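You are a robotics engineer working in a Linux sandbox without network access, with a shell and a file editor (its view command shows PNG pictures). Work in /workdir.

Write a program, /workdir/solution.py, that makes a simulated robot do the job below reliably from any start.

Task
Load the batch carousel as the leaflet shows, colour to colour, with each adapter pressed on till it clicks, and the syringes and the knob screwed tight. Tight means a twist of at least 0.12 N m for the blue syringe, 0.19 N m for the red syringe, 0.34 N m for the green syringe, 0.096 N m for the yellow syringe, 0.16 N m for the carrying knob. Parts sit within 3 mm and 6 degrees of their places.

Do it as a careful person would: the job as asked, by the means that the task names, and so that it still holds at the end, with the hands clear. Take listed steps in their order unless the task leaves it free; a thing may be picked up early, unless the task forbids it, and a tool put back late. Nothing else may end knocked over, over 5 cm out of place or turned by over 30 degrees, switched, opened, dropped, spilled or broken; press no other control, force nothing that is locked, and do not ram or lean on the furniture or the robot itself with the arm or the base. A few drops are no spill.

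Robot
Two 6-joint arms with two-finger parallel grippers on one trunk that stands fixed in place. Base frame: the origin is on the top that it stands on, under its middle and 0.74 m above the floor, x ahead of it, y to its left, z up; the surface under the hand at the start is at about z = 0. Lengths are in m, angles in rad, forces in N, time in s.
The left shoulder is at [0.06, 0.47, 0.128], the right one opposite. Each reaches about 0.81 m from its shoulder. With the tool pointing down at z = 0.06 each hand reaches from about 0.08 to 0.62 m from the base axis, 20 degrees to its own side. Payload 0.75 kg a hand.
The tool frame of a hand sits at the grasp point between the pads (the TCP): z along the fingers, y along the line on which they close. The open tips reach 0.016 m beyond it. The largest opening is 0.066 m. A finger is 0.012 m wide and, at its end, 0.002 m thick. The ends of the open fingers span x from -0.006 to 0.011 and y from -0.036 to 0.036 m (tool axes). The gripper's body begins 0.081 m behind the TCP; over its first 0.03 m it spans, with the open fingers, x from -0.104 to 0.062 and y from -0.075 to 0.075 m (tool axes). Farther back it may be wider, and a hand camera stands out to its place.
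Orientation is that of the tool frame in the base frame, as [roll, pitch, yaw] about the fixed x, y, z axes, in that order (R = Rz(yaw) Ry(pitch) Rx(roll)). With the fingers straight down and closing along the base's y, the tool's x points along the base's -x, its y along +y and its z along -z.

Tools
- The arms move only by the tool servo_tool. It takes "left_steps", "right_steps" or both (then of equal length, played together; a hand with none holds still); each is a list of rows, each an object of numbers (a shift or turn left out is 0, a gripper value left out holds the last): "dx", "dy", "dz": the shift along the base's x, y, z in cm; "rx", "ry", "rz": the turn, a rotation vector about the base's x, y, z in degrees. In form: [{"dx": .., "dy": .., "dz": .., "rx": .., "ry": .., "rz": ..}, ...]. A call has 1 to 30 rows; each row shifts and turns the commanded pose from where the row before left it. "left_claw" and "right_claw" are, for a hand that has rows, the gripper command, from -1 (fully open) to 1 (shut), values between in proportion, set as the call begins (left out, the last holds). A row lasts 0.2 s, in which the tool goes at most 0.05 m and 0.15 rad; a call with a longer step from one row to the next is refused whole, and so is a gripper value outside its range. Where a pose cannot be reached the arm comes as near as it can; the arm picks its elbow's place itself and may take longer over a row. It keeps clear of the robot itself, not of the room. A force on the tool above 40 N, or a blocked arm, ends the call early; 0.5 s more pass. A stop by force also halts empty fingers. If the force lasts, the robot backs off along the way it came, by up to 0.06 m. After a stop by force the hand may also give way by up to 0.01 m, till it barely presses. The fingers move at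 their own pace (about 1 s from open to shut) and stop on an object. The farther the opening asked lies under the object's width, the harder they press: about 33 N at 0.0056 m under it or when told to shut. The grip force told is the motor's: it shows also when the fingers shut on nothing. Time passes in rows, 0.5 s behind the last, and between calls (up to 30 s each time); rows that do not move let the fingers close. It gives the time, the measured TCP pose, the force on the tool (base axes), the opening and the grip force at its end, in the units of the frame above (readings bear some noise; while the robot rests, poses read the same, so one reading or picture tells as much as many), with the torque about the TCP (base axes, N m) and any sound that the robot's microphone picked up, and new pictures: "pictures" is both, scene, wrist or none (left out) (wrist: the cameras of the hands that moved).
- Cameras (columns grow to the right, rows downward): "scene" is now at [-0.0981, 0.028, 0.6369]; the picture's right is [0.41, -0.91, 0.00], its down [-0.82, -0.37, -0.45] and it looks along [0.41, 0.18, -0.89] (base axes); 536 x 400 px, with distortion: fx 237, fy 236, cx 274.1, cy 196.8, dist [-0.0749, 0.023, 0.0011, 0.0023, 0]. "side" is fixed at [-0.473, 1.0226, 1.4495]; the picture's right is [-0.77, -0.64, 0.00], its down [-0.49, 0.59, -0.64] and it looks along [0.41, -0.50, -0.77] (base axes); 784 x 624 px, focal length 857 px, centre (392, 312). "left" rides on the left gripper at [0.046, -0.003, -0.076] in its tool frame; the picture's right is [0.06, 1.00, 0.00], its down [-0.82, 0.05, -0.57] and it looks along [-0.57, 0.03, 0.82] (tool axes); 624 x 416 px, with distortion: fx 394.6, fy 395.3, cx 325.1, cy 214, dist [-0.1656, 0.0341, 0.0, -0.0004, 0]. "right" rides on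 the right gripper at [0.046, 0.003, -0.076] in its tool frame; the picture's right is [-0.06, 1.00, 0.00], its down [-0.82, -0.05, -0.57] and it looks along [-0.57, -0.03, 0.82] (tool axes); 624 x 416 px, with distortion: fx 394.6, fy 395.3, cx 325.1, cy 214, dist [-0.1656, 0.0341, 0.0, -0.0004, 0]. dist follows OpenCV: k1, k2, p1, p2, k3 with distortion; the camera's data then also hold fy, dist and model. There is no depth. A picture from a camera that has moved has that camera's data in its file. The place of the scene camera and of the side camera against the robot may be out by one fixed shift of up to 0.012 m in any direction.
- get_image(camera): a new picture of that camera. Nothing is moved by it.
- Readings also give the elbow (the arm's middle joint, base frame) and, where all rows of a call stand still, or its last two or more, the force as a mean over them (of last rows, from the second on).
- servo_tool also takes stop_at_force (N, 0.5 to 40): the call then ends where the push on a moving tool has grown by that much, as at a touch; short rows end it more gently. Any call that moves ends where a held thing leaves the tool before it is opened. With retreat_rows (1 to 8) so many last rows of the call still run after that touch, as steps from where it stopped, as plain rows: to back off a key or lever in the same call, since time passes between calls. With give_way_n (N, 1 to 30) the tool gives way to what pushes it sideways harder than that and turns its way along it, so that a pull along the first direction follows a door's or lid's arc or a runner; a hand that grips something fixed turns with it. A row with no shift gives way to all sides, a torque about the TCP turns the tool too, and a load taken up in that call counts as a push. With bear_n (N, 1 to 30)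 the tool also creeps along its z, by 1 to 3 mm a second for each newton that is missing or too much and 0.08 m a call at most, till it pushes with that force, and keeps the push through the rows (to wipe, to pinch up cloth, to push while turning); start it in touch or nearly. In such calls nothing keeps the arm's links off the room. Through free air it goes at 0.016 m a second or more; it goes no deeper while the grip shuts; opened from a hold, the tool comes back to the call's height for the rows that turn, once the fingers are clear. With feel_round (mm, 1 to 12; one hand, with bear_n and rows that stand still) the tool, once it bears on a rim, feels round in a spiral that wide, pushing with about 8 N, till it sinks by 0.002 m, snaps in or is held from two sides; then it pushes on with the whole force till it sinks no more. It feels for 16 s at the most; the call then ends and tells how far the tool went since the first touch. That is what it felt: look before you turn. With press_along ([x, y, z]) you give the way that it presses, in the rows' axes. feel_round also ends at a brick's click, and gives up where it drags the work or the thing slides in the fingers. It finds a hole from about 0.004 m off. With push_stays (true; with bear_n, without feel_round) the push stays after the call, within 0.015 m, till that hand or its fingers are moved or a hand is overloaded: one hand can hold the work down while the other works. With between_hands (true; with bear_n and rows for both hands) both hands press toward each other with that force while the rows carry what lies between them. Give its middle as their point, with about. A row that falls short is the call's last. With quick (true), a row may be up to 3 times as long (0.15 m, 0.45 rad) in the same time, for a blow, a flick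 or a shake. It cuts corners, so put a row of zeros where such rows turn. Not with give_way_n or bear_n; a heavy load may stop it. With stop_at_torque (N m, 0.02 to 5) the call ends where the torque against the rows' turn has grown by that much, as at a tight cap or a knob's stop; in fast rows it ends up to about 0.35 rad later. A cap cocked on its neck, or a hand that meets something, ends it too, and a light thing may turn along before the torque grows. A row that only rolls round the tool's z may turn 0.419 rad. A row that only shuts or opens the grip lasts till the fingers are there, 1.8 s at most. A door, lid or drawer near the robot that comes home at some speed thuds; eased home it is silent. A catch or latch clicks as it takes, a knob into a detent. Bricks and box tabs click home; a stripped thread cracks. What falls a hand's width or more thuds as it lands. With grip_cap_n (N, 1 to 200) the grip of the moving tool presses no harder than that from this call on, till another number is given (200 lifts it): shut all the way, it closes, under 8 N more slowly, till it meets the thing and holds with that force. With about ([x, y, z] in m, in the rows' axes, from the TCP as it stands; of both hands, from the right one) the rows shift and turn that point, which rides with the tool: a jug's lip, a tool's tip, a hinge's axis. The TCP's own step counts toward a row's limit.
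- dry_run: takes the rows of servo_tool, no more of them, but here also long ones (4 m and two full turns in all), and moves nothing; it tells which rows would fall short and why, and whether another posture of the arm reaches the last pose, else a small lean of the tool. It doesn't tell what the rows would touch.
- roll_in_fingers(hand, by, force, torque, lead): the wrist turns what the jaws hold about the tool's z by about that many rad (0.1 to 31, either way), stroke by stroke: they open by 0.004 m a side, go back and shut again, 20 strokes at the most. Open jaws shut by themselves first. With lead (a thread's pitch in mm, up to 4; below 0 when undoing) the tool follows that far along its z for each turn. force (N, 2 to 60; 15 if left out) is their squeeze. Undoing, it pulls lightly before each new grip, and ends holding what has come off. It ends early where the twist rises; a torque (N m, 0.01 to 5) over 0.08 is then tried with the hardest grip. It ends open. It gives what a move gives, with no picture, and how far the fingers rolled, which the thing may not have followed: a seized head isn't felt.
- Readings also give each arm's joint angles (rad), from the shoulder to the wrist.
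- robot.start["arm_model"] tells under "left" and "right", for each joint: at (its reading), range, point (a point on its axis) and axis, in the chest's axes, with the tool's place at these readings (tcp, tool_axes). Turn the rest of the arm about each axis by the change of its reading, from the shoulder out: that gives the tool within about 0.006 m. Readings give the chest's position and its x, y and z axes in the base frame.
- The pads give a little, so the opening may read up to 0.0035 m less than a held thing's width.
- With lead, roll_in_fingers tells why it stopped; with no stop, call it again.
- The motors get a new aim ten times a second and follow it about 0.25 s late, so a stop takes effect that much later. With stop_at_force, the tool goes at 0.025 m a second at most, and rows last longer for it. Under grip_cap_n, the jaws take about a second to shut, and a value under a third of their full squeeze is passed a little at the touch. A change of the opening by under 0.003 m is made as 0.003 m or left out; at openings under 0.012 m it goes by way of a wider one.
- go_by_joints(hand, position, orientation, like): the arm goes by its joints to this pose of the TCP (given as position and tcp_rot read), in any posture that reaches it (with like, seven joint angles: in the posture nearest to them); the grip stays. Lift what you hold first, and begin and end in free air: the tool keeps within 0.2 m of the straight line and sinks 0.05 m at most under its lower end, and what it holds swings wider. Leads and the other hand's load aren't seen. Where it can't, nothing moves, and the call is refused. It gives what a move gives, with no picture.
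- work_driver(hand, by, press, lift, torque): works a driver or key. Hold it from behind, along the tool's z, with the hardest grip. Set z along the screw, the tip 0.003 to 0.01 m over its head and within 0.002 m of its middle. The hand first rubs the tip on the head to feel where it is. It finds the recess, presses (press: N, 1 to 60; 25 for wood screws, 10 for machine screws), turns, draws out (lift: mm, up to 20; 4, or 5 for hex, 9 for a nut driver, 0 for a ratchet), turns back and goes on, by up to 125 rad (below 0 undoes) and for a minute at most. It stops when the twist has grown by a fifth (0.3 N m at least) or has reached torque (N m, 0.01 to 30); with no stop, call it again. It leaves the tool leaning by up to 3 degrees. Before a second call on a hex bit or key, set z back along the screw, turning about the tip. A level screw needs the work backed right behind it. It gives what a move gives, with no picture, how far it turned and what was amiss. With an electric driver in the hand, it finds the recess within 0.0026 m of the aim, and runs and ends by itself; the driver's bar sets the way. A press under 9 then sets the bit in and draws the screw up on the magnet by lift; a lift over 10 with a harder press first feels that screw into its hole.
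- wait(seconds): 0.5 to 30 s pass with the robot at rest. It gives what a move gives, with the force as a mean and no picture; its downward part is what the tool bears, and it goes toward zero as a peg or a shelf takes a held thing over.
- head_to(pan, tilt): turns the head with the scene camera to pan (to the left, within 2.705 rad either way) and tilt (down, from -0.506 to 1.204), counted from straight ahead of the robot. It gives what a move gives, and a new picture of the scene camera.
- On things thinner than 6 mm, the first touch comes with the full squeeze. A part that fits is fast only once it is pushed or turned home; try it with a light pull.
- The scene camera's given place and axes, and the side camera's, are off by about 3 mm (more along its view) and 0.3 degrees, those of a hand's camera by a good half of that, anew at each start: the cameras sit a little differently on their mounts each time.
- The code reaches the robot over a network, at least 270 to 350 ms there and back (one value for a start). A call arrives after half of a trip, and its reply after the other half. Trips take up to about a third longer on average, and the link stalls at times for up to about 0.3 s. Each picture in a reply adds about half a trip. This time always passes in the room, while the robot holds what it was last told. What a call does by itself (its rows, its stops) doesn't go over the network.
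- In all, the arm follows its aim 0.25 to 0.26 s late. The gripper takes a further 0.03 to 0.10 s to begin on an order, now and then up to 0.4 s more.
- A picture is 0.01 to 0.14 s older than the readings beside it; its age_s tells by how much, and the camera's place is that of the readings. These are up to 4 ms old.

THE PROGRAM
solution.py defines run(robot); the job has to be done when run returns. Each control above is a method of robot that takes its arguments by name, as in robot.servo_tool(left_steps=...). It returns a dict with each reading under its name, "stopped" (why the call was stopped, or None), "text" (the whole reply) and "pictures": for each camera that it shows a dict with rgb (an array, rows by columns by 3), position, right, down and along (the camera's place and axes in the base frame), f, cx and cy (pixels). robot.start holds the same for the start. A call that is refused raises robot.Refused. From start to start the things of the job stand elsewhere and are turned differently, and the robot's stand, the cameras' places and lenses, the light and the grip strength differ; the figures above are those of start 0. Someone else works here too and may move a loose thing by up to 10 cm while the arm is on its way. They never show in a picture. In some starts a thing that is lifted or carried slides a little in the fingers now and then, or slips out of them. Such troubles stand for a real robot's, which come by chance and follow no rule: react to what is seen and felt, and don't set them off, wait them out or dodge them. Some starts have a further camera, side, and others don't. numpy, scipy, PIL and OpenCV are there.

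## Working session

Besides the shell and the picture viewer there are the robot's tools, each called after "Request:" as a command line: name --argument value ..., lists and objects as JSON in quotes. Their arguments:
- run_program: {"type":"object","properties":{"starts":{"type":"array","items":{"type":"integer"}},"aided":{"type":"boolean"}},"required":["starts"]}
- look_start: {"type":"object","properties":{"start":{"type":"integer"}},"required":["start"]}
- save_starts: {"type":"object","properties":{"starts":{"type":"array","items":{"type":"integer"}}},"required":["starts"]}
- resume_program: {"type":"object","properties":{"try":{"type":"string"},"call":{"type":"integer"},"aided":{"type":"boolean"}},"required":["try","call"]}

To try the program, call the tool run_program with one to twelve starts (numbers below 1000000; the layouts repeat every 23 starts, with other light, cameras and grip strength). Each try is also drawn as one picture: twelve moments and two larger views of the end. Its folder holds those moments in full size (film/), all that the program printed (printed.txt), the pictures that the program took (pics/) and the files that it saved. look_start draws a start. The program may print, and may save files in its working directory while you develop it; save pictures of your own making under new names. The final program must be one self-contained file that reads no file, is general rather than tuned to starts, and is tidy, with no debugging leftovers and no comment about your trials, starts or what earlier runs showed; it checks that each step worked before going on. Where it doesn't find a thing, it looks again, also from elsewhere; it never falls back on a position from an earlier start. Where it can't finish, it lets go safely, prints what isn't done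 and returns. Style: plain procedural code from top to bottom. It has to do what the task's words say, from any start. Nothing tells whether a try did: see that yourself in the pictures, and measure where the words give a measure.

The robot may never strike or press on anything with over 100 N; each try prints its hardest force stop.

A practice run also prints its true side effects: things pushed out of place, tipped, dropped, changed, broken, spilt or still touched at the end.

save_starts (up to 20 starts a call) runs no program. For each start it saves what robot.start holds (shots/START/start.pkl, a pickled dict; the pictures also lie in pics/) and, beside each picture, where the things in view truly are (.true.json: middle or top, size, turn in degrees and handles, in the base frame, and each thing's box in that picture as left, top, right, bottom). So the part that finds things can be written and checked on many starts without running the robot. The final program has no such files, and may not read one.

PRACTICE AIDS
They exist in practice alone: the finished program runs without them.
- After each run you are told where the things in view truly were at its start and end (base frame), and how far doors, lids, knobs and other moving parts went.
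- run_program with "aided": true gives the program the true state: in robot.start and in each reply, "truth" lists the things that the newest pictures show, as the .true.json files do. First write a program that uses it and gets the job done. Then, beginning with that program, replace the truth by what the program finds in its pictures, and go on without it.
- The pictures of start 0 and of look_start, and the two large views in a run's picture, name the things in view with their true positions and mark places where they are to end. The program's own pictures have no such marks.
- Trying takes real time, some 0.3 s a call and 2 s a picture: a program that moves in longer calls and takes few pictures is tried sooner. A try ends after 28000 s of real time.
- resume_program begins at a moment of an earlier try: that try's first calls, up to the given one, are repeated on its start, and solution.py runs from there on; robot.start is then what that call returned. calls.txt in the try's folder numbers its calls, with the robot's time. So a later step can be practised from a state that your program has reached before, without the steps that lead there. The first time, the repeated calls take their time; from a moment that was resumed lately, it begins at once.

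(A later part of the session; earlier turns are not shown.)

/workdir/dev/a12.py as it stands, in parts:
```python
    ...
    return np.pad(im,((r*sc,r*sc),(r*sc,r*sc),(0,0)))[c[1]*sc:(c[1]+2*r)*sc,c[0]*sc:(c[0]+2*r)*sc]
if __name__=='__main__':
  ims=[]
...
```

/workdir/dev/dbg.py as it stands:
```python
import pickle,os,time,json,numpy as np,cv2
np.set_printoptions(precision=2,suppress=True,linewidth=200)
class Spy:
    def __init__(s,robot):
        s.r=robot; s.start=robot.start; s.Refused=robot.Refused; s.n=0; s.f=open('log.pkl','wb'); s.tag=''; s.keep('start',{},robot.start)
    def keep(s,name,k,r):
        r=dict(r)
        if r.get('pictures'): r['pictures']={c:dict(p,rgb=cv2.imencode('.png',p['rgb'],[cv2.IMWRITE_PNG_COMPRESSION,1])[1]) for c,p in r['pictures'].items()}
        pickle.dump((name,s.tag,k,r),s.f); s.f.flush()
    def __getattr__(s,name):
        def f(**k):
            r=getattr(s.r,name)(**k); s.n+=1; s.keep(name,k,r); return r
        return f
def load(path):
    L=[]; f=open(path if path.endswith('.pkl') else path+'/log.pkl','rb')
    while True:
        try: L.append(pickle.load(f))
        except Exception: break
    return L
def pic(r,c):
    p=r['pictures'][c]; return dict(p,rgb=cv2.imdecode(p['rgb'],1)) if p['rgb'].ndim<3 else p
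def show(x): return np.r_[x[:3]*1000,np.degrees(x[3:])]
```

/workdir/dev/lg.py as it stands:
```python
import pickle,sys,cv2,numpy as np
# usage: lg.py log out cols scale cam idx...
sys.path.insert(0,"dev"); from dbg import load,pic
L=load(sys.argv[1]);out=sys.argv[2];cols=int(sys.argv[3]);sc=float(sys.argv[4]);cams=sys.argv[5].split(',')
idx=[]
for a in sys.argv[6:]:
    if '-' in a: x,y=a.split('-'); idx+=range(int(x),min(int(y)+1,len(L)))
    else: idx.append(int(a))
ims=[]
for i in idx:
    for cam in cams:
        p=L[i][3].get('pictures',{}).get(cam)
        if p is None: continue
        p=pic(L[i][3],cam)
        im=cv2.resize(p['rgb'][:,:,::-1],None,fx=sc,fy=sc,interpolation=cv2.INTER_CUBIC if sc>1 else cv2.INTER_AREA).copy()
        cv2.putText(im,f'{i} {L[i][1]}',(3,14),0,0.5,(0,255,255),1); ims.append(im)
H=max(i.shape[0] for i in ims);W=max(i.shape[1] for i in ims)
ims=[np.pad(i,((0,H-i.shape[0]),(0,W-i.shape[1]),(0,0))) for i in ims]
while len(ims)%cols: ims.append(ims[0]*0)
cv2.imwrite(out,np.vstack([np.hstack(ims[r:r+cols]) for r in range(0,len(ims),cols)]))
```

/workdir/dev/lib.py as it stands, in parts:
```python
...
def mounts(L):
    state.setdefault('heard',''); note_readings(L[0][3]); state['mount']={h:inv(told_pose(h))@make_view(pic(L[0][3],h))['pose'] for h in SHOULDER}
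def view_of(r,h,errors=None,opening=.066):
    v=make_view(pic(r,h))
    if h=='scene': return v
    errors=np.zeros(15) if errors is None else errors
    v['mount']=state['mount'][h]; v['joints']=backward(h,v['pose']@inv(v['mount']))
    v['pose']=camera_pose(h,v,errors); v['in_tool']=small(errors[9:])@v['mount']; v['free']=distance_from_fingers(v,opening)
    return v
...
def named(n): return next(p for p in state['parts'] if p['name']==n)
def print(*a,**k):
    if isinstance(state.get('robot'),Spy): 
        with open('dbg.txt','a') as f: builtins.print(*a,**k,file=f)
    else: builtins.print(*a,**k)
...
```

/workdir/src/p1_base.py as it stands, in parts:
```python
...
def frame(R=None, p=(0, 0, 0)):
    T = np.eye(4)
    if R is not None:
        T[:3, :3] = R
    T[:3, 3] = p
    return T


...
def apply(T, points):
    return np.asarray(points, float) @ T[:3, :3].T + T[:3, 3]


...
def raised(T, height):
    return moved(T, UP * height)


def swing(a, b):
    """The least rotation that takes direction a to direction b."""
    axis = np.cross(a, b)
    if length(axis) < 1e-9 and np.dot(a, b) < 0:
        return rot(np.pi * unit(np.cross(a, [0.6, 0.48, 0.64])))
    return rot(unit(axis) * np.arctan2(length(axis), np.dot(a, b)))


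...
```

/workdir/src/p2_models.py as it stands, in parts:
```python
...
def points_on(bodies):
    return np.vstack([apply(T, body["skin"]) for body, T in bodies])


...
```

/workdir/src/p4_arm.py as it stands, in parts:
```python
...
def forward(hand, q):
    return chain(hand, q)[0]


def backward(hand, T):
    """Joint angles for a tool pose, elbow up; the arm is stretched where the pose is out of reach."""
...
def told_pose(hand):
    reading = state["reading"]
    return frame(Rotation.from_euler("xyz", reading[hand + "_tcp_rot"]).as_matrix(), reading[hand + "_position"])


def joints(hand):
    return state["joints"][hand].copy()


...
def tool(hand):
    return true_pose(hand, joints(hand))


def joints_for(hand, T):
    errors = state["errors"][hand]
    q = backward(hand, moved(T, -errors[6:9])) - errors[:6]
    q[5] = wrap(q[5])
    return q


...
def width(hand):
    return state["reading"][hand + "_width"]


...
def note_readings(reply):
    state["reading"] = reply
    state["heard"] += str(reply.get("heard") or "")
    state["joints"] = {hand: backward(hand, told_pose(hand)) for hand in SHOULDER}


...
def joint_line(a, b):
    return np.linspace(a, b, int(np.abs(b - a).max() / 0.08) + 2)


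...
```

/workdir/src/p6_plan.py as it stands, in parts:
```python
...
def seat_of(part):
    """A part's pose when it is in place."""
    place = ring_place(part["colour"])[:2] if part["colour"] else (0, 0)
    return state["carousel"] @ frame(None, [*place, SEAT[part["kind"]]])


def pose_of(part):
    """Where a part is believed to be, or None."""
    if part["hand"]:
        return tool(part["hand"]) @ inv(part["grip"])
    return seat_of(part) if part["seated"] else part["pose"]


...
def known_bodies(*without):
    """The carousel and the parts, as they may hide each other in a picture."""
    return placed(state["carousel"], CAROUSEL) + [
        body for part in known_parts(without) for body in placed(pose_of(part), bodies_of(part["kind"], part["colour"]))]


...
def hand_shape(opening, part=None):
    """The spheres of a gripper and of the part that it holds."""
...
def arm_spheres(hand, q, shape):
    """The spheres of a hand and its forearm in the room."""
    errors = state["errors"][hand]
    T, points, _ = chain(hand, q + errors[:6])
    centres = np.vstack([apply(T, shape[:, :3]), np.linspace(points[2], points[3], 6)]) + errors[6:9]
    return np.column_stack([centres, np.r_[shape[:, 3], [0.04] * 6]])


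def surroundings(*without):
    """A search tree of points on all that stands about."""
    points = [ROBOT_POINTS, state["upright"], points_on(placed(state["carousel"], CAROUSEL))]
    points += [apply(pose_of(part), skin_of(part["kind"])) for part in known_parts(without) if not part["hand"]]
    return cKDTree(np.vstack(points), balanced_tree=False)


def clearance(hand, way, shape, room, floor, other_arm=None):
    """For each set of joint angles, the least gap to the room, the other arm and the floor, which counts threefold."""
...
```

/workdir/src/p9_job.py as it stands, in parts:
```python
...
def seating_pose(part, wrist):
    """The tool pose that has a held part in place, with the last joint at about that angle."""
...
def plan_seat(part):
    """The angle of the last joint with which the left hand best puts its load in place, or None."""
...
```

```bash
cd /workdir; cat > dev/t1.py <<'E'
from lib import *
state.update(pickle.load(open('/workdir/runs/025_start0/state_198.pkl','rb')))
part=named('green cup')
wrist=plan_seat(part); print(wrist)
goal=joints_for('left',raised(seating_pose(part,wrist),ENTRY['cup']+.03))
print(joints('left'),goal)
room=surroundings(); shape=hand_shape(width('left'),part)
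way=joint_line(joints('left'),goal)
print(clearance('left',way,shape,room,.012)*1000)
print(tool('left')[:3,3],seat_of(part)[:3,3],state['carousel'][:3,3])
u=state['upright']; print(u.min(0),u.max(0),len(u))
for q in way[::3]:
    s=arm_spheres('left',q,shape); d,i=room.query(s[:,:3]); k=(d-s[:,3]).argmin(); print(k,len(s),s[k].round(3),room.data[i[k]].round(3).tolist())
E
cd dev; python3 t1.py
```

```text
2.200000000000004
[-0.11 -0.04  2.16 -0.06  1.01 -0.08] [-0.83  0.27  1.72 -0.05  1.13  2.2 ]
[ 32.1   32.52  23.22  14.96   6.8   -1.58  -9.81 -17.5  -23.82 -26.76 -24.41 -22.28 -18.87 -12.48  -4.57   4.14  13.31  22.77  28.79  28.82  28.74  28.85  28.98  29.08  24.79  20.83  17.58  15.1
  13.82  13.74]
[0.36 0.44 0.07] [0.34 0.16 0.02] [0.29 0.21 0.  ]
[-0.01 -0.03  0.  ] [0.64 0.42 0.26] 2972
80 130 [0.38 0.45 0.05 0.  ] [0.413, 0.461, 0.04]
14 130 [0.37 0.41 0.25 0.04] [0.387, 0.359, 0.229]
13 130 [0.38 0.39 0.21 0.04] [0.386, 0.358, 0.228]
13 130 [0.38 0.36 0.21 0.04] [0.386, 0.358, 0.228]
14 130 [0.38 0.33 0.25 0.04] [0.395, 0.342, 0.235]
14 130 [0.38 0.3  0.25 0.04] [0.395, 0.342, 0.235]
79 130 [0.36 0.27 0.06 0.  ] [0.357, 0.269, 0.026]
73 130 [0.36 0.24 0.06 0.  ] [0.355, 0.243, 0.026]
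57 130 [0.33 0.23 0.12 0.01] [0.3, 0.218, 0.098]
57 130 [0.33 0.21 0.11 0.01] [0.303, 0.211, 0.098]
```

```bash
cd /workdir; cat > dev/t2.py <<'E'
from lib import *
import sys
def topmap(p):
    state.update(pickle.load(open('/workdir/runs/'+p+'.pkl','rb')))
    im=np.full((500,450,3),255,np.uint8)
    px=lambda x,y:(int((0.7-y)*450/1.1),int((0.8-x)*450/1.1))
    for x,y,z in state['upright']: cv2.circle(im,px(x,y),1,(int(255-z*900),0,int(z*900)),-1)
    for q in points_on(known_bodies())[::7]: cv2.circle(im,px(*q[:2]),0,(0,140,0),-1)
    for x in np.arange(0,.8,.1): cv2.putText(im,f'{x:.1f}',(0,px(x,0)[1]),0,.35,(0,0,0))
    for y in np.arange(-.3,.7,.1): cv2.putText(im,f'{y:.1f}',(px(0,y)[0],490),0,.35,(0,0,0))
    return im
if __name__=='__main__': cv2.imwrite('/workdir/v/m.png',np.hstack([topmap(p) for p in sys.argv[1:]]))
E
cd dev; python3 t2.py 025_start0/state_67 025_start12/state_67 025_start14/state_67
```

```text
(no output)
```

View /workdir/v/m.png

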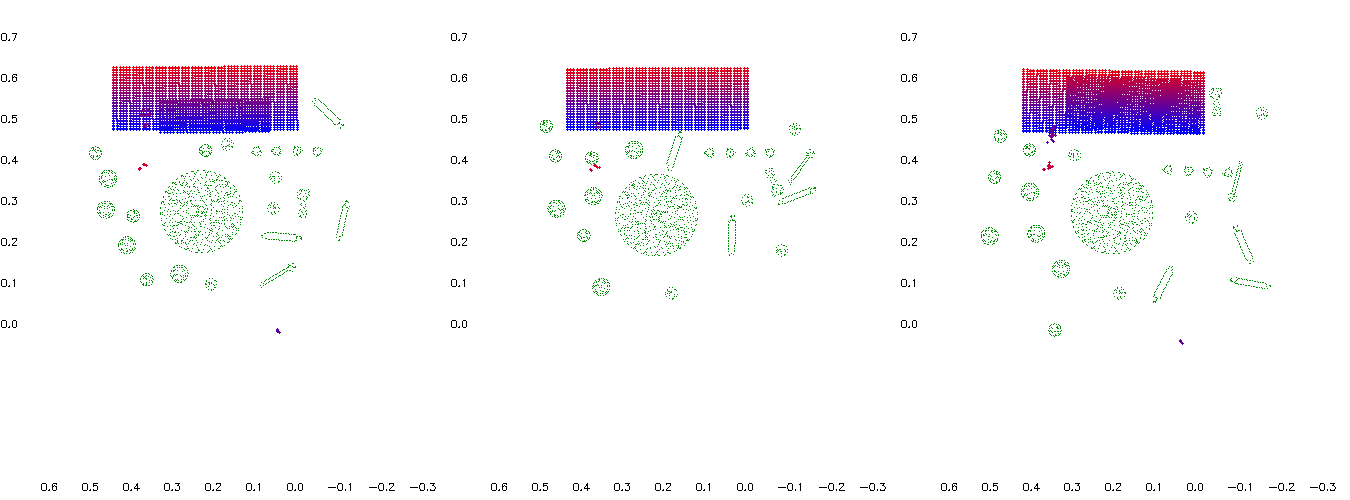

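View /workdir/start0/pics/000_side.png

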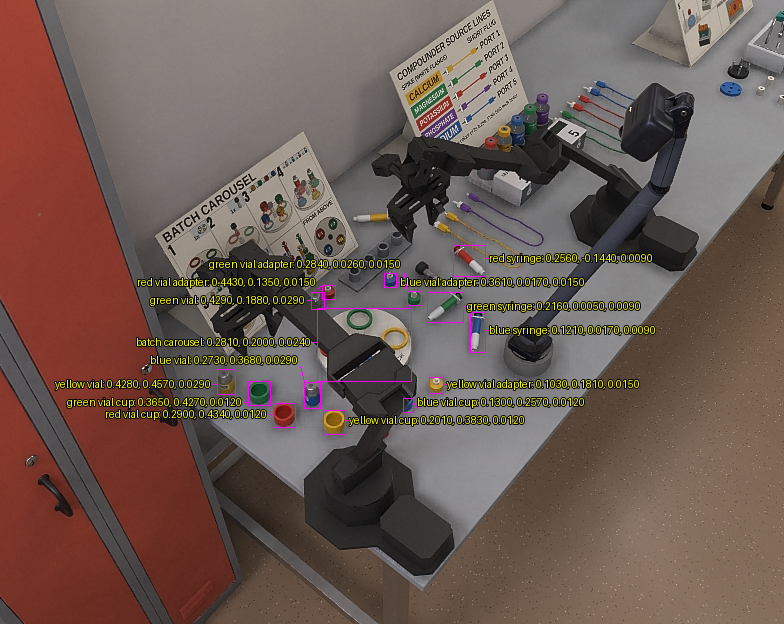

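```bash
cd /workdir; grep -v "detour" runs/025_start12/dbg.txt | cut -c1-180 | awk 'NR<75'
```

```text
calibrated left 7 0.41
calibrated right 4 0.14
missing [] sockets 4
knob 67 173
   see knob [-0.1 -3.6 -0.6] 13.8 84.0 0.26 95
   found knob [ 334. -101.   13.] 83.0 0.75
   see knob [-0.5 -0.2 -0.6] 12.6 84.0 0.98 160
   pick right cost 0.29 slant 6.0 open 32 73
   see knob [ 0.  -0.1  3.1] 15.7 82.0 0.96 285
   held [ 0.1 -2.9  0.4  0.  -1.6 -0.3] 0.18 0.62 242 width 0.0156 32.8
   meet [288. -53. 146.] [141.  38.] 0.29 89
   held [ 0.2  0.2 -0.8 -0.1  1.   2.4] 0.34 0.79 260 width 0.0156 32.8
   air [-0.2  0.4  3.8  0.1  0.2  0. ] 0.62 115
   air [ 0.3 -0.2 -1.8  0.9 -0.3 -0. ] 0.65 165
   held [ 0.1 -0.1 -0.8  0.  -0.1  0. ] 0.68 0.69 132 width 0.0285 32.7
   held [ 0.1  0.  -0.   0.  -0.1  0. ] 0.83 0.78 135 width 0.0285 33.1
   carousel [-0.   0.1 -0. ] 0.89 401
   lowered [-4.9 -1.3  5.5] [0.5, -2.8, 10.3]  117
   bottomed 6 102.0 162
   twists [0.0, -0.1, 0.12, 0.39] 0.0281 0.0296  171
   carousel [  2.8  -2.5 -21.9] 0.95 634
   seated knob [-0.2  0.4 -1.3 -0.1 -0.1 -0. ] 0.6 53
blue cup 178 552
   see blue cup [ 0.3 -0.3 -0.3] 12.6 0.0 0.99 128
   pick left cost 0.02 slant 0.0 open 56 181
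   see blue cup [-0.2 -0.1  0. ] 12.7 0.0 1.0 193
   held [-0.4 -1.  -0.  -0.1  0.  -0. ] 0.99 1.0 158 width 0.0406 32.8
   held [ 0.  -0.  -0.2 -0.   0.   0. ] 0.73 0.73 155 width 0.0406 33.1
   carousel [0.2 0.6 0. ] 0.9 651
   lowered [-1.1 -0.9  5.2] [-2.9, 3.6, 8.4]  202
the blue cup did not go in
blue cup 204 606
   held [ 0.   0.1 -0.1  0.   0.  -0. ] 0.71 0.72 160 width 0.0406 32.6
   held [-0.  -0.1 -0.1 -0.1  0.1  0. ] 0.72 0.74 160 width 0.0406 32.7
   carousel [-0.2 -0.3 -0. ] 0.91 640
   lowered [-0.2 -0.2 -0.2] [-2.1, 2.6, 4.3]  213
   seated blue cup [ 0.5 -0.6 -0.2 -0.2 -0.3 -0. ] 0.92 48
yellow cup 217 627
   see yellow cup [-0.1 -0.  -0.3] 12.7 0.0 0.97 133
   pick left cost 0.31 slant 0.0 open 56 220
   see yellow cup [0.2 0.1 0.1] 12.8 0.0 0.97 192
   held [-0.5  0.1  0.   0.1 -0.1 -0. ] 0.94 0.95 193 width 0.0406 33.6
   held [-0.1  0.1 -0.1  0.2  0.1 -0. ] 0.71 0.69 154 width 0.0406 32.5
   carousel [-0.1  0.1  0. ] 0.79 536
   lowered [-0.5 -0.4 -0. ] [-0.6, 0.3, 4.1]  235
   seated yellow cup [ 0.6 -0.3 -0.3  0.   0.  -0. ] 1.0 22
   seated yellow cup [ 0.  0.  0.  0. -0.  0.] 0.0 0
   seated yellow cup [ 0.4  0.4 -0.2 -0.   0.  -0. ] 0.0 0
the yellow cup does not sit right
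red cup 244 683
   see red cup [-0.2 -0.  -0.2] 12.7 0.0 1.0 132
   pick left cost 0.05 slant 0.0 open 56 247
   see red cup [ 0.1 -0.3  0.1] 12.9 0.0 0.99 194
   held [-0.5  0.8  0.   0.1 -0.1 -0. ] 0.97 0.97 156 width 0.0402 33.3
   held [-0.1  0.   0.2  0.   0.1  0. ] 0.8 0.76 156 width 0.0402 33.3
   carousel [ 0.2 -0.5  0. ] 0.86 557
   lowered [ 0.8 -0.  -0.6] [0.2, -1.8, 3.6]  264
   seated red cup [ 1.  -0.  -0.5 -0.1 -0.6 -0. ] 0.95 41
green cup 268 730
   see green cup [ 0.2 -0.4 -0.4] 12.6 0.0 0.97 136
   pick left cost 0.09 slant 0.0 open 56 271
   see green cup [ 0.1  0.1 -0.2] 12.4 0.0 0.97 194
   held [-0.2  0.  -0.  -0.1  0.   0. ] 1.0 1.0 147 width 0.041 32.9
   held [ 0.1 -0.  -0.3  0.  -0.  -0. ] 0.7 0.71 150 width 0.041 33.2
   carousel [-0.5 -0.  -0.1] 0.69 557
   lowered [-0.5  0.8 -0.3] [-1.6, 0.7, 0.6]  291
   seated green cup [-0.1  1.1 -0.   0.  -0.   0. ] 0.0 0
   seated green cup [ 0.  0.  0.  0.  0. -0.] 0.0 0
   seated green cup [-0.1  0.9 -0.4 -0.1 -0.   0. ] 0.0 0
the green cup does not sit right
yellow cup 300 795
   found yellow cup [340. 220.  29.] 180.0 0.89
   see yellow cup [-0.9  0.   0. ] 29.0 180.0 0.0 0
   found yellow cup [340. 220.  29.] 180.0 0.89
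```

```bash
cd /workdir; grep -v "detour" runs/025_start14/dbg.txt | cut -c1-200 | grep -A200 "^green syringe" | head -70;  grep -B8 -A8 "red cup has moved" runs/025_start14/dbg.txt | cut -c1-150
```

```text
green syringe 671 1604
   see green syringe [ 1.1 -1.5  1.8] 11.3 91.0 0.73 256
   pick right cost 0.14 slant 1.0 open 31 675
   see green syringe [-0.2 -0.  -0.1] 11.2 90.0 0.77 327
   held [-0.9  0.3  0.7  0.   0.3  0.3] 0.58 0.57 311 width 0.0155 33.0
   meet [305. -33. 162.] [85. 67.] 0.26 689
   held [ 0.4  0.1 -0.4 -0.   0.2 -0.1] 0.52 0.51 300 width 0.0155 33.4
   air [-0.3 -0.8 -1.7  0.5 -0.9  0. ] 0.47 140
   air [ 0.2  0.2 -0.5  0.4  0.7  0. ] 0.5 226
   held [1.1 0.4 0.8 0.6 0.1 0. ] 0.53 0.61 163 width 0.0156 33.1
   held [-0.1  0.2 -0.2  0.1  0.1  0. ] 0.61 0.61 161 width 0.0156 32.5
   carousel [-0.4 -0.3  0.1] 0.73 388
   lowered [1.  2.7 5. ] [4.0, -6.4, 9.5] snap 717
   threaded [-0.3  2.7  4.1] [6.8, -9.0, 9.1] 719
   lifted 0.77 0.01
   meet [204. -29. 183.] [56. 68.] 0.24 724
   held [-0.6  0.3  0.5 -0.4  0.4  0. ] 0.76 0.77 261 width 0.0156 32.6
   air [ 5.6 -0.1 -4.3  0.   0.3  0.1] 0.47 388
   air [-0.6  0.2  0.9 -0.  -1.1  0. ] 0.55 466
   bottomed 1 -16.0 750
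   twists [0.0, 0.06, 0.21, 0.37, 0.44, 0.47] 0.0159 0.0252 snap 765
   held [ 0.2 -0.3  1.5  0.2 -1.5 -0. ] 0.72 0.77 278 width 0.0157 33.2
   held [ 0.5  0.  -0.5 -0.3 -0.3 -0. ] 0.73 0.71 248 width 0.0157 33.0
   carousel [-0.1  0.2  0.2] 0.8 269
the green syringe stands on the rim
green syringe 781 1852
   held [ 0.3 -0.  -0.3 -0.1 -0.1 -0. ] 0.65 0.65 248 width 0.0157 33.1
   held [-0.  -0.   0.1 -0.  -0.  -0. ] 0.63 0.63 246 width 0.0157 33.5
   carousel [-0.   0.1 -0. ] 0.82 275
the green syringe stands on the rim
green syringe 792 1872
   held [ 0.1  0.  -0.1 -0.1 -0.  -0. ] 0.64 0.64 248 width 0.0157 32.8
   held [ 0.  -0.  -0.1 -0.  -0.  -0. ] 0.64 0.64 251 width 0.0157 33.0
   carousel [-0.2 -0.2 -0. ] 0.84 279
the green syringe stands on the rim
green syringe 803 1892
   held [-0.1 -0.   0.1  0.1 -0.1  0. ] 0.64 0.63 241 width 0.0157 32.9
   held [ 0.   0.  -0.   0.  -0.1  0. ] 0.64 0.64 250 width 0.0157 32.7
   carousel [0.3 0.2 0. ] 0.8 273
the green syringe stands on the rim
green syringe 814 1912
   held [-0.   0.   0.   0.  -0.1  0. ] 0.63 0.64 240 width 0.0157 33.0
   held [-0.  -0.1  0.1 -0.1 -0.  -0. ] 0.62 0.62 240 width 0.0157 32.8
   carousel [-0.3  0.2  0. ] 0.82 274
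the green syringe stands on the rim
green syringe 825 1931
   held [ 0.1  0.  -0.1  0.  -0.   0. ] 0.62 0.62 246 width 0.0157 33.1
   held [ 0.  0. -0.  0.  0.  0.] 0.62 0.62 239 width 0.0157 33.0
   carousel [-0.  -0.5 -0. ] 0.8 226
the green syringe stands on the rim
green syringe 836 1951
   held [-0. -0.  0. -0. -0. -0.] 0.63 0.63 245 width 0.0157 33.1
   held [-0. -0.  0. -0. -0. -0.] 0.65 0.64 249 width 0.0157 32.9
   carousel [-0.1  0.1 -0.1] 0.72 114
the green syringe stands on the rim
   set down [129. -11.  69.] 0.0 0.49
yellow syringe 856 1994
   see yellow syringe [-0.4 -0.2  1.6] 11.0 90.0 0.79 261
   pick right cost 0.04 slant 0.0 open 31 860
   see yellow syringe [-0.7  0.1  0.7] 11.7 90.0 0.8 326
   held [-0.6 -0.8  0.4  0.  -0.3 -0.7] 0.7 0.71 320 width 0.0156 32.2
   meet [305. -33. 162.] [85. 67.] 0.27 876
   held [-0.1 -0.2  0.2 -0.  -0.2 -0. ] 0.54 0.46 286 width 0.0155 32.9
   air [ 1.4 -1.7 -2.2 -0.2 -0.3 -0. ] 0.49 148
   air [ 1.   0.6  0.4  0.  -0.4  0. ] 0.5 219
   held [ 2.   0.1  0.4  0.1 -0.1  0. ] 0.66 0.66 169 width 0.0159 33.1
   held [ 0.1 -0.  -0.3 -0.1 -0.1 -0. ] 0.54 0.54 178 width 0.0159 32.6
   carousel [0.9 0.8 0.2] 0.63 152
   lowered [1.8 0.6 5.2] [1.5, -2.7, 8.6] snap 908
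   threaded [-0.6  1.5  3.2] [1.6, -2.7, 7.2] 910
   held [ 0.  -0.1 -0.1 -0.  -0.1 -0. ] 0.82 0.82 169 width 0.0406 32.4
   carousel [0.4 0.1 0.1] 0.82 544
   lowered [-0.3 -0.8 -0. ] [0.7, -2.2, 4.7]  296
   seated yellow cup [-0.3 -0.1 -0.6  0.   0.2  0. ] 1.0 26
red cup 300 819
   see red cup [ 0.5 -1.9 -0.3] 12.7 0.0 1.0 135
   pick left cost 0.18 slant 0.0 open 56 302
   see red cup [-1.1 -2.7 -0. ] 12.7 0.0 0.0 196
the red cup has moved
blue cup 307 833
   see blue cup [ 0.6 -1.1 -0.5] 12.5 0.0 0.99 136
   pick left cost 0.15 slant 0.0 open 56 310
   see blue cup [-0.1 -0.1  0. ] 12.5 0.0 0.98 196
   held [ 0.2 -0.1 -0.1 -0.1 -0.   0. ] 1.0 1.0 151 width 0.0406 33.1
   held [ 0.1 -0.  -0.1  0.  -0.1  0. ] 0.71 0.7 153 width 0.0406 33.0
   carousel [ 0.1  0.1 -0.1] 0.88 549
   lowered [-0.3 -0.1  0.3] [-2.3, 1.9, 6.4]  325
```

```bash
cd /workdir; python3 dev/lg.py runs/025_start14/log.pkl v/m.png 3 0.8 left,right 712-792; cat > dev/t3.py <<'E'
from lib import *
import sys
L=load('/workdir/runs/'+sys.argv[1]); a,b=map(int,sys.argv[2].split('-')); h=sys.argv[3] if len(sys.argv)>3 else 'left'
for i in range(a,b+1):
    n,t,k,r=L[i]
    if h+'_position' not in r: print(i,n,t); continue
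    print(i,n[:5],len(k.get(h+'_steps',[])),{x:y for x,y in k.items() if 'steps' not in x and x!='pictures'},(np.array(r[h+'_position'])*1000).round(1),np.degrees(r[h+'_tcp_rot']).round(1),r[h+'_contact_force'],r[h+'_ft_torque'],r[h+'_width'],r.get('heard') or '',(r['stopped'] or '')[:30])
E
cd dev; python3 t3.py 025_start14 768-792
```

```text
768 servo 0 {} [250.   41.1 203.8] [-118.5  -29.4  158.4] [0.9, 0.3, -1.5] [-0.05, 0.17, -0.17] 0.0157  
769 servo 0 {} [250.   41.  203.8] [-118.6  -29.4  158.5] [1.2, -0.5, -0.7] [-0.06, 0.14, -0.15] 0.0157  
770 get_image held green syringe
771 servo 19 {} [256.3  84.8 232.7] [-160.6   26.9   73.9] [2.2, -3.2, -2.2] [-0.08, -0.28, 0.13] 0.0157  
772 servo 17 {} [331.7 132.  231.4] [-177.9   -4.4  -11.4] [-2.4, 3.3, -5.1] [-0.32, -0.09, -0.02] 0.0157  
773 get_image held green syringe
774 servo 7 {} [334.1 136.2 205.4] [-177.7   -4.8  -10.5] [-4.3, 6.1, -7.0] [-0.28, -0.14, -0.05] 0.0157  
775 servo 4 {} [332.6 131.6 208.8] [-178.6   -4.7  -11.1] [5.5, -8.3, 4.6] [0.18, 0.23, 0.01] 0.0157  
776 servo 4 {} [334.4 136.8 202.7] [-177.7   -4.6  -10.4] [-0.2, 1.8, -5.1] [-0.28, -0.11, -0.02] 0.0157  
777 servo 4 {} [332.2 132.7 208.3] [-178.3   -4.7  -11.1] [4.8, -6.9, 2.7] [0.25, 0.16, 0.03] 0.0157  
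778 servo 4 {} [334.  136.2 203.7] [-178.    -4.4  -10.3] [1.1, -2.0, -2.7] [-0.27, -0.1, -0.02] 0.0157  
779 servo 7 {} [333.2 134.6 199.9] [-178.4   -5.6  -11.1] [-1.6, 2.8, -0.1] [-0.32, -0.17, -0.03] 0.0157  
780 wait 0 {'seconds': 1.0} [333.1 134.7 200.2] [-178.4   -5.6  -11.1] [-2.7, 4.1, -0.3] [-0.2, -0.17, -0.04] 0.0157  
781 servo 9 {} [331.9 134.1 231.6] [-178.3   -5.   -10.8] [-3.0, 3.1, -4.3] [-0.1, -0.21, -0.02] 0.0157  
782 get_image held green syringe
783 servo 4 {} [333.6 135.2 228.7] [-177.7   -4.8  -10.5] [-1.1, 1.7, -1.1] [0.14, 0.17, -0.01] 0.0157  
784 get_image held green syringe
785 servo 7 {} [333.8 133.4 205.5] [-177.8   -5.   -10.9] [7.5, -9.7, 3.7] [0.22, 0.25, 0.0] 0.0157  
786 servo 4 {} [332.  136.2 202.6] [-177.5   -4.2  -10.9] [-2.8, 3.4, -6.9] [-0.17, -0.28, 0.0] 0.0157  
787 servo 4 {} [334.7 132.1 208.1] [-178.5   -5.3  -10.8] [4.6, -5.0, 0.9] [-0.14, -0.06, 0.0] 0.0157  
788 servo 4 {} [331.7 135.6 204.5] [-177.7   -4.4  -10.8] [-2.2, 2.8, -5.8] [-0.17, -0.27, 0.01] 0.0157  
789 servo 4 {} [333.7 133.  207.8] [-178.3   -5.   -11.3] [3.3, -7.0, 2.1] [0.06, 0.16, 0.02] 0.0157  
790 servo 8 {} [332.5 135.8 200.1] [-178.7   -5.8  -10.8] [-3.3, 4.8, 1.3] [-0.38, -0.13, -0.01] 0.0157  
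791 wait 0 {'seconds': 1.0} [332.5 136.  200.3] [-178.6   -5.7  -10.8] [-2.8, 4.2, 2.1] [-0.36, -0.11, -0.02] 0.0157  
792 servo 9 {} [332.1 135.5 229.4] [-177.9   -4.9  -10.6] [-4.3, 7.5, -5.7] [-0.3, -0.13, -0.04] 0.0157  
```

View /workdir/v/m.png

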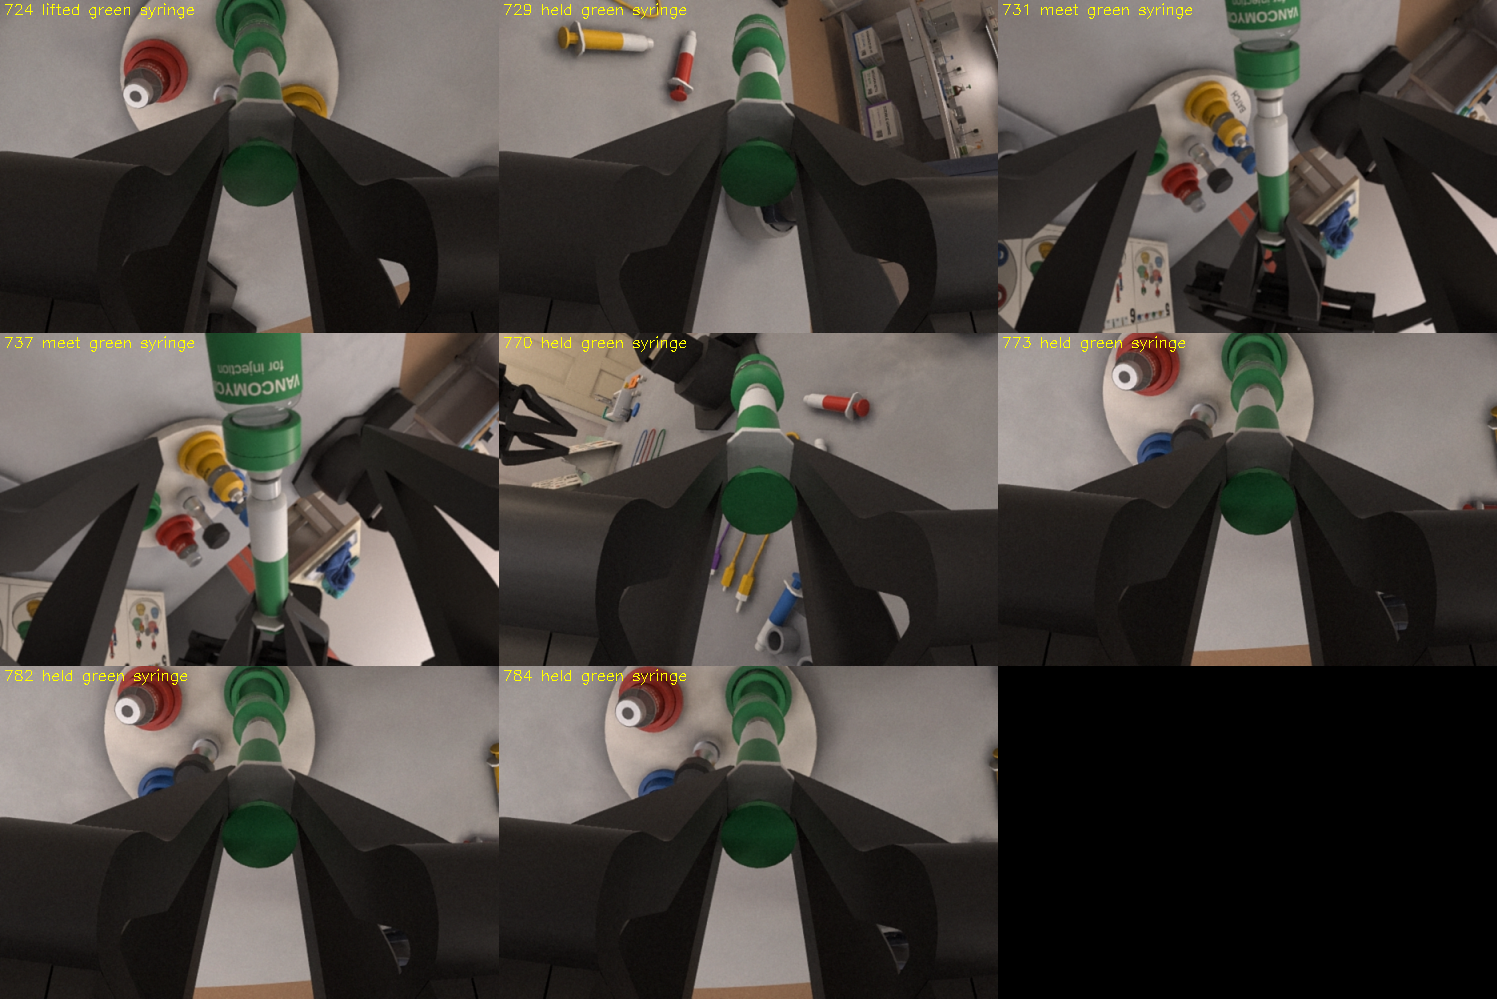

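```bash
cd /workdir; cat > dev/t4.py <<'E'
from lib import *
import sys
def track(run):
    L=load('/workdir/runs/'+run); mounts(L); aim={}
    for h in SHOULDER:
        T=told_pose(h); aim[h]=frame(swing(T[:3,2],-UP)@T[:3,:3],T[:3,3])
    out=[]
    for i,(n,t,k,r) in enumerate(L[1:],1):
        if 'left_position' not in r: continue
        before={h:joints(h) for h in SHOULDER}; note_readings(r)
        if n!='servo_tool': continue
        for h in SHOULDER:
            rows=k.get(h+'_steps')
            if not rows: continue
            A=[backward(h,aim[h])]
            for row in rows:
                g=lambda s:np.array([row.get(x,0) for x in s])
                aim[h]=frame(rot(np.radians(g(['rx','ry','rz'])))@aim[h][:3,:3],aim[h][:3,3]+g(['dx','dy','dz'])/100); A.append(backward(h,aim[h]))
            if r['stopped']: aim[h]=told_pose(h)
            if len(rows)>1 and not r['stopped']: out.append((i,h,np.array(A),before[h],joints(h),r[h+'_width'],r[h+'_joint angles'] if h+'_joint angles' in r else None))
    return out
if __name__=='__main__':
    a,b=map(int,sys.argv[2].split('-'))
    for i,h,A,q0,q1,w,_ in track(sys.argv[1]):
        if a<=i<=b: print(i,h[0],'want',((A[-1]-A[0])*1000).round(1),'got',((q1-q0)*1000).round(1),'peak-q',((A[-2]-q1)*1000).round(1))
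E
cd dev; python3 t4.py 025_start14 771-792
```

```text
771 l want [ -92.3  -48.4 -332.3  644.9  267.5 1324.5] got [ -88.2  -19.5 -360.7  639.2  303.9 1329.4] peak-q [ -7.8 -36.9  19.7   7.6 -29.2  26.6]
772 l want [ -73.5   -9.5  -77.3  641.5   -3.  1321.8] got [ -81.9   -3.8  -93.8  648.1   11.3 1335.1] peak-q [  0.7 -42.6  36.2   1.  -51.5  13.3]
774 l want [  7.2  -9.1  97.2   2.1 -94.7 -10.9] got [  6.9 -11.7 103.8   7.2 -94.2 -16.9] peak-q [ 10.  -40.   46.6  -4.1 -51.9  10.2]
775 l want [-1.7  1.3 -5.4 -6.9  1.7  3.6] got [ -3.3   3.1 -16.1 -12.8   3.8   9.3] peak-q [  2.6 -24.8  40.3  -6.2 -46.   13.5]
776 l want [ 1.6 -1.8 10.7  5.9 -2.1 -5.7] got [  5.6  -2.3  23.9  10.8 -10.1  -9.5] peak-q [  7.6 -41.3  44.2  -3.1 -46.    8.3]
777 l want [ -4.    0.  -13.1  -4.9   8.    3.8] got [ -6.6   0.7 -19.8  -7.   11.1   8.2] peak-q [  1.2 -33.5  33.9  -9.  -41.1  12.9]
778 l want [ 2.6 -0.   6.7  2.1 -3.1 -4.4] got [ 7.9 -0.2 15.4  0.6 -7.7 -7.1] peak-q [  4.8 -33.4  42.2   0.6 -44.5   6.6]
779 l want [ -5.4   1.2  36.2   1.6 -41.6   2. ] got [ -7.7 -11.9  30.5   8.9 -39.3   3.5] peak-q [ -1.9 -11.7  47.8  -6.7 -46.8  14.1]
781 l want [   0.     3.8 -122.1    0.   118.3    2.4] got [  -0.5    8.7 -117.7   -5.9  118.6    3.1] peak-q [  3.1 -16.1  26.7  -4.9 -39.9  13.4]
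783 l want [ 2.3  6.9  1.9  3.4 -2.6  0. ] got [ 1.8  7.2 -0.4  6.2  3.1 -3.4] peak-q [  8.1 -16.4  46.   -3.7 -53.6  12.3]
785 l want [ -0.   -2.7  79.2  -0.  -77.    0. ] got [ -2.6  -0.4  78.2   1.1 -82.1  -2.6] peak-q [  6.2 -35.7  47.   -8.8 -48.4  14.9]
786 l want [ 1.6 -3.8  2.8 -5.2  2.   2.4] got [ 3.5 -1.4 11.  -6.5  4.6  3.6] peak-q [  8.7 -38.   38.9 -11.5 -43.   18.1]
787 l want [-2.  -2.4 -8.2  1.3 -2.6 -1.3] got [ -1.1  -1.3 -15.8   0.9  -9.   -1.5] peak-q [ -1.1 -39.1  29.4  -3.1 -44.5   9.3]
788 l want [-0.  -1.   7.6 -0.   6.5  0. ] got [-0.5 -1.1 13.  -0.4  9.5 -1.9] peak-q [  3.9 -39.   41.   -6.7 -39.6  15.8]
789 l want [ 0.  -0.  -5.5  0.  -3.1  2.1] got [  0.9   0.6 -11.5  -1.8  -4.7  10.5] peak-q [  3.  -31.   30.   -4.9 -45.9  11.9]
790 l want [ -1.2   0.   50.9   2.6 -44.5  -9.2] got [ -0.5 -20.   54.6   4.9 -48.7 -13. ] peak-q [ -2.3 -11.   43.3  -3.2 -41.7   6.7]
792 l want [   0.     3.5 -121.6   -0.   118.1    2.3] got [  -1.6   15.1 -118.9    0.   121.5    4.6] peak-q [  3.6 -15.6  26.3  -7.3 -41.1  13. ]
```

```bash
cd /workdir; cat > dev/t5.py <<'E'
from t4 import *
for run in sys.argv[1:]:
    D=track(run)
    for hand in SHOULDER:
        last=np.zeros(6); rows=[[] for _ in range(6)]; same=[[] for _ in range(6)]; still=[[] for _ in range(6)]
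        for i,h,A,q0,q1,w,_ in D:
            if h!=hand: continue
            want=A[-1]-A[0]; lead=A[-2]-A[-1]; got=q1-q0
            s=np.where(np.abs(lead)>.002,np.sign(lead),0)
            if np.abs(want).max()<.03:
                for j in range(6):
                    if s[j]==0: still[j].append(got[j])
                    elif last[j]==-s[j]: rows[j].append((got[j]-want[j])*s[j])
                    else: same[j].append((got[j]-want[j])*s[j])
            last=np.where(s!=0,s,last)
        f=lambda R:' '.join(f'{np.median(r)*1000:5.1f}±{np.std(r)*1000:3.1f}({len(r):2})' if r else '-' for r in R)
        print(run,hand[0],'rev ',f(rows)); print(run,hand[0],'same',f(same)); print(run,hand[0],'stil',f(still))
E
cd dev; python3 t5.py 025_start0 025_start12 025_start14; python3 - <<'E'
from lib import *
L=load('/workdir/runs/025_start14'); mounts(L)
d=[];e=[]
for i in range(2,len(L)):
    if L[i][0]=='get_image' and 'left' in L[i][3]['pictures'] and 'left_position' in L[i-1][3]:
        note_readings(L[i-1][3]); v=view_of(L[i][3],'left'); d.append(joints('left')-v['joints']); e.append(show(six(inv(told_pose('left'))@forward('left',v['joints']))))
print(np.std(d,0)*1000,np.mean(d,0)*1000,np.std(e,0))
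print([k for k in L[5][3]], L[5][3]['text'][:600])
E
```

```text
025_start0 l rev    3.6±2.8(54)   0.7±3.6(35)   3.9±3.5(68)   2.0±3.3(50)   2.7±3.7(59)   3.4±5.3(64)
025_start0 l same   2.1±3.0(22)   0.7±3.4(37)  -0.5±4.3(16)   0.2±3.4(29)   1.8±4.2(23)   4.5±8.8(36)
025_start0 l stil   0.2±1.4(34)   0.1±0.6(38)  -0.0±2.4(26)  -0.2±1.9(31)   0.6±2.6(28)   2.3±5.3(10)
025_start0 r rev    4.2±2.6(28)  -1.3±2.5( 9)   7.0±5.1(26)   2.0±3.0(18)   3.5±3.2(21)   2.4±3.7(20)
025_start0 r same   1.7±2.0( 4)  -1.0±3.3(19)   1.8±4.5( 4)   2.9±2.4( 8)   4.7±3.7( 9)   5.5±3.5( 6)
025_start0 r stil  -1.5±0.9( 3)   0.0±0.4( 7)   0.0±3.0( 5)  -0.4±2.9( 9)   1.0±2.6( 5)  -0.6±4.5( 9)
025_start12 l rev    4.0±2.2(107)  -1.1±2.8(36)   2.8±3.4(90)   2.5±3.4(69)   3.5±3.4(88)   4.7±4.9(94)
025_start12 l same   1.5±4.1(16)   0.2±3.2(69)   1.4±4.5(21)   1.8±3.4(39)   2.5±4.2(36)   3.7±8.8(39)
025_start12 l stil   0.1±1.2(27)  -0.1±0.7(45)  -0.0±1.2(39)  -0.2±2.4(42)   0.1±2.0(26)   0.0±3.3(17)
025_start12 r rev    4.2±1.8(23)  -2.2±1.0( 5)   3.3±4.2(23)   2.0±2.1(14)   2.2±3.2(20)   2.7±3.4(19)
025_start12 r same   1.3±1.6( 6)  -0.4±1.8(12)   2.9±1.8( 5)   1.1±3.1(14)   3.9±4.1( 8)   1.3±2.8( 9)
025_start12 r stil   0.4±1.6( 5)   0.0±0.6(17)  -0.2±1.8( 6)  -0.3±1.6( 6)   1.7±5.0( 6)   0.3±2.4( 6)
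025_start14 l rev    2.6±2.5(107)  -1.5±3.6(47)   3.7±4.4(110)   2.0±2.9(97)   3.1±3.5(113)   3.3±6.0(109)
025_start14 l same   1.2±1.4(23)   0.1±3.2(88)   0.6±4.1(50)   2.2±2.3(38)   2.9±4.6(45)   4.1±10.7(52)
025_start14 l stil   0.0±1.5(69)  -0.2±0.7(64)   0.1±1.2(39)  -0.0±1.5(64)  -0.2±1.6(41)  -0.1±3.0(38)
025_start14 r rev    3.6±2.0(38)  -2.9±2.8(16)   4.3±5.3(45)   2.9±2.7(33)   1.5±4.1(37)   2.5±3.0(41)
025_start14 r same   0.8±2.8( 6)  -0.9±3.7(30)   4.8±6.2(10)   1.7±3.1(14)   1.7±4.3(19)   2.8±3.9(14)
025_start14 r stil   0.1±0.6(19)  -0.2±1.0(17)  -0.6±1.2( 8)  -0.1±1.2(16)  -0.6±1.7( 7)   0.3±1.8( 8)
[1.23 1.29 1.9  1.31 1.59 1.98] [ 0.68  0.47 -0.88  1.17  0.27  0.41] [0.47 0.45 0.17 0.08 0.06 0.07]
['stopped', 'text', 'taken', 'truth', 'pictures'] taken
```

```bash
cd /workdir/dev; cat > t6.py <<'E'
from t4 import *
L=load('/workdir/runs/025_start14')
state.update(pickle.load(open('/workdir/runs/025_start14/state_792.pkl','rb')))
part=named('green syringe')
print(L[784][3]['truth'][0])
for i in (773,782,784,793,795,804,806,815,817):
    if L[i][0]!='get_image': print(i,'no'); continue
    tr={t['name']:t for t in L[i][3]['truth']}
    v=view_of(L[i][3],'left',state['errors']['left']); state['joints']['left']=v['joints']
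    P=pose_of(part); S=seat_of(part)
    print(i,'est vial',(apply(P,[0,0,.023-.0919+.0285])-S[:3,3]).round(4)*1000,'syr',(apply(P,[0,0,.049])-S[:3,3]).round(4)*1000,end=' ')
    key=[k for k in tr['green vial cup'] if k in('middle','top','position')][0] if 'green vial cup' in tr else None
    if key: print({n:((np.array(tr[n][key])-tr['green vial cup'][key])*1000).round(1).tolist() for n in ('green vial','green vial adapter','green syringe') if n in tr})
    else: print(list(tr))
for i in range(785,792):
    note_readings(L[i][3]); P=pose_of(part); S=seat_of(part)
    print(i,(apply(P,[0,0,.023-.0919])-apply(S,[0,0,.023-.0919])).round(4)*1000,np.degrees(P[:2,2]))
E
python3 t6.py
```

```text
{'name': 'batch carousel', 'centre': [0.29, 0.19, 0.024], 'size': [0.2, 0.2, 0.048], 'yaw': -95.0, 'tilt': 0, 'foot_top_z': [0.0, 0.048]}
773 est vial [-3.6 -2.  12.1] syr [ -2.8  -2.2 101.5] Traceback (most recent call last):
  File "/workdir/dev/t6.py", line 12, in <module>
    key=[k for k in tr['green vial cup'] if k in('middle','top','position')][0] if 'green vial cup' in tr else None
        ~~~~~~~~~~~~~~~~~~~~~~~~~~~~~~~~~~~~~~~~~~~~~~~~~~~~~~~~~~~~~~~~~~~~^^^
IndexError: list index out of range
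```

```bash
cd /workdir/dev; sed -i "s/('middle','top','position')/('centre',)/" t6.py; python3 t6.py
```

```text
{'name': 'batch carousel', 'centre': [0.29, 0.19, 0.024], 'size': [0.2, 0.2, 0.048], 'yaw': -95.0, 'tilt': 0, 'foot_top_z': [0.0, 0.048]}
773 est vial [-3.6 -2.  12.1] syr [ -2.8  -2.2 101.5] {'green vial': [-4.0, -1.0, 71.0], 'green vial adapter': [-3.0, -1.0, 105.0], 'green syringe': [-3.0, -2.0, 162.0]}
782 est vial [-1.8 -1.2 12.1] syr [ -1.9  -0.6 101.5] {'green vial': [-4.0, 0.0, 71.0], 'green vial adapter': [-2.0, -1.0, 105.0], 'green syringe': [-2.0, -1.0, 162.0]}
784 est vial [-0.1  0.2  9.2] syr [-0.1  0.1 98.6] {'green vial': [-2.0, 1.0, 68.0], 'green vial adapter': [0.0, 0.0, 102.0], 'green syringe': [0.0, 0.0, 159.0]}
793 est vial [-2.   0.9  9.9] syr [-1.9  1.  99.3] {'green vial': [-4.0, 1.0, 68.0], 'green vial adapter': [-2.0, 0.0, 103.0], 'green syringe': [-2.0, 0.0, 160.0]}
795 est vial [ 0.3 -2.1  9.8] syr [ 0.1 -1.8 99.2] {'green vial': [-2.0, -2.0, 68.0], 'green vial adapter': [0.0, -3.0, 103.0], 'green syringe': [0.0, -2.0, 160.0]}
804 est vial [ 0.3 -1.5  8.3] syr [ 0.5 -1.6 97.7] {'green vial': [-2.0, -1.0, 67.0], 'green vial adapter': [0.0, -2.0, 101.0], 'green syringe': [0.0, -2.0, 158.0]}
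806 est vial [-1.8  3.7  5. ] syr [-1.4  2.5 94.4] {'green vial': [-4.0, 4.0, 64.0], 'green vial adapter': [-2.0, 3.0, 98.0], 'green syringe': [-2.0, 2.0, 155.0]}
815 est vial [-0.  -1.8  8. ] syr [-0.2 -1.7 97.4] {'green vial': [-3.0, 0.0, 67.0], 'green vial adapter': [-1.0, -1.0, 101.0], 'green syringe': [-1.0, -1.0, 158.0]}
817 est vial [-0.1  2.2  5. ] syr [ 0.2  1.5 94.4] {'green vial': [-4.0, 3.0, 64.0], 'green vial adapter': [-1.0, 2.0, 98.0], 'green syringe': [-1.0, 2.0, 155.0]}
785 [ 1.8 -0.5 26.3] [-0.27 -0.13]
786 [-2.1  3.5 23.5] [ 0.51 -0.56]
787 [ 3.1 -3.8 28.9] [-0.43  0.61]
788 [-1.9  2.3 25.4] [ 0.32 -0.36]
789 [ 1.3 -2.4 28.7] [-0.13  0.41]
790 [ 2.1 -0.9 20.9] [-0.84  0.91]
791 [ 1.9 -0.3 21.1] [-0.75  0.77]
```

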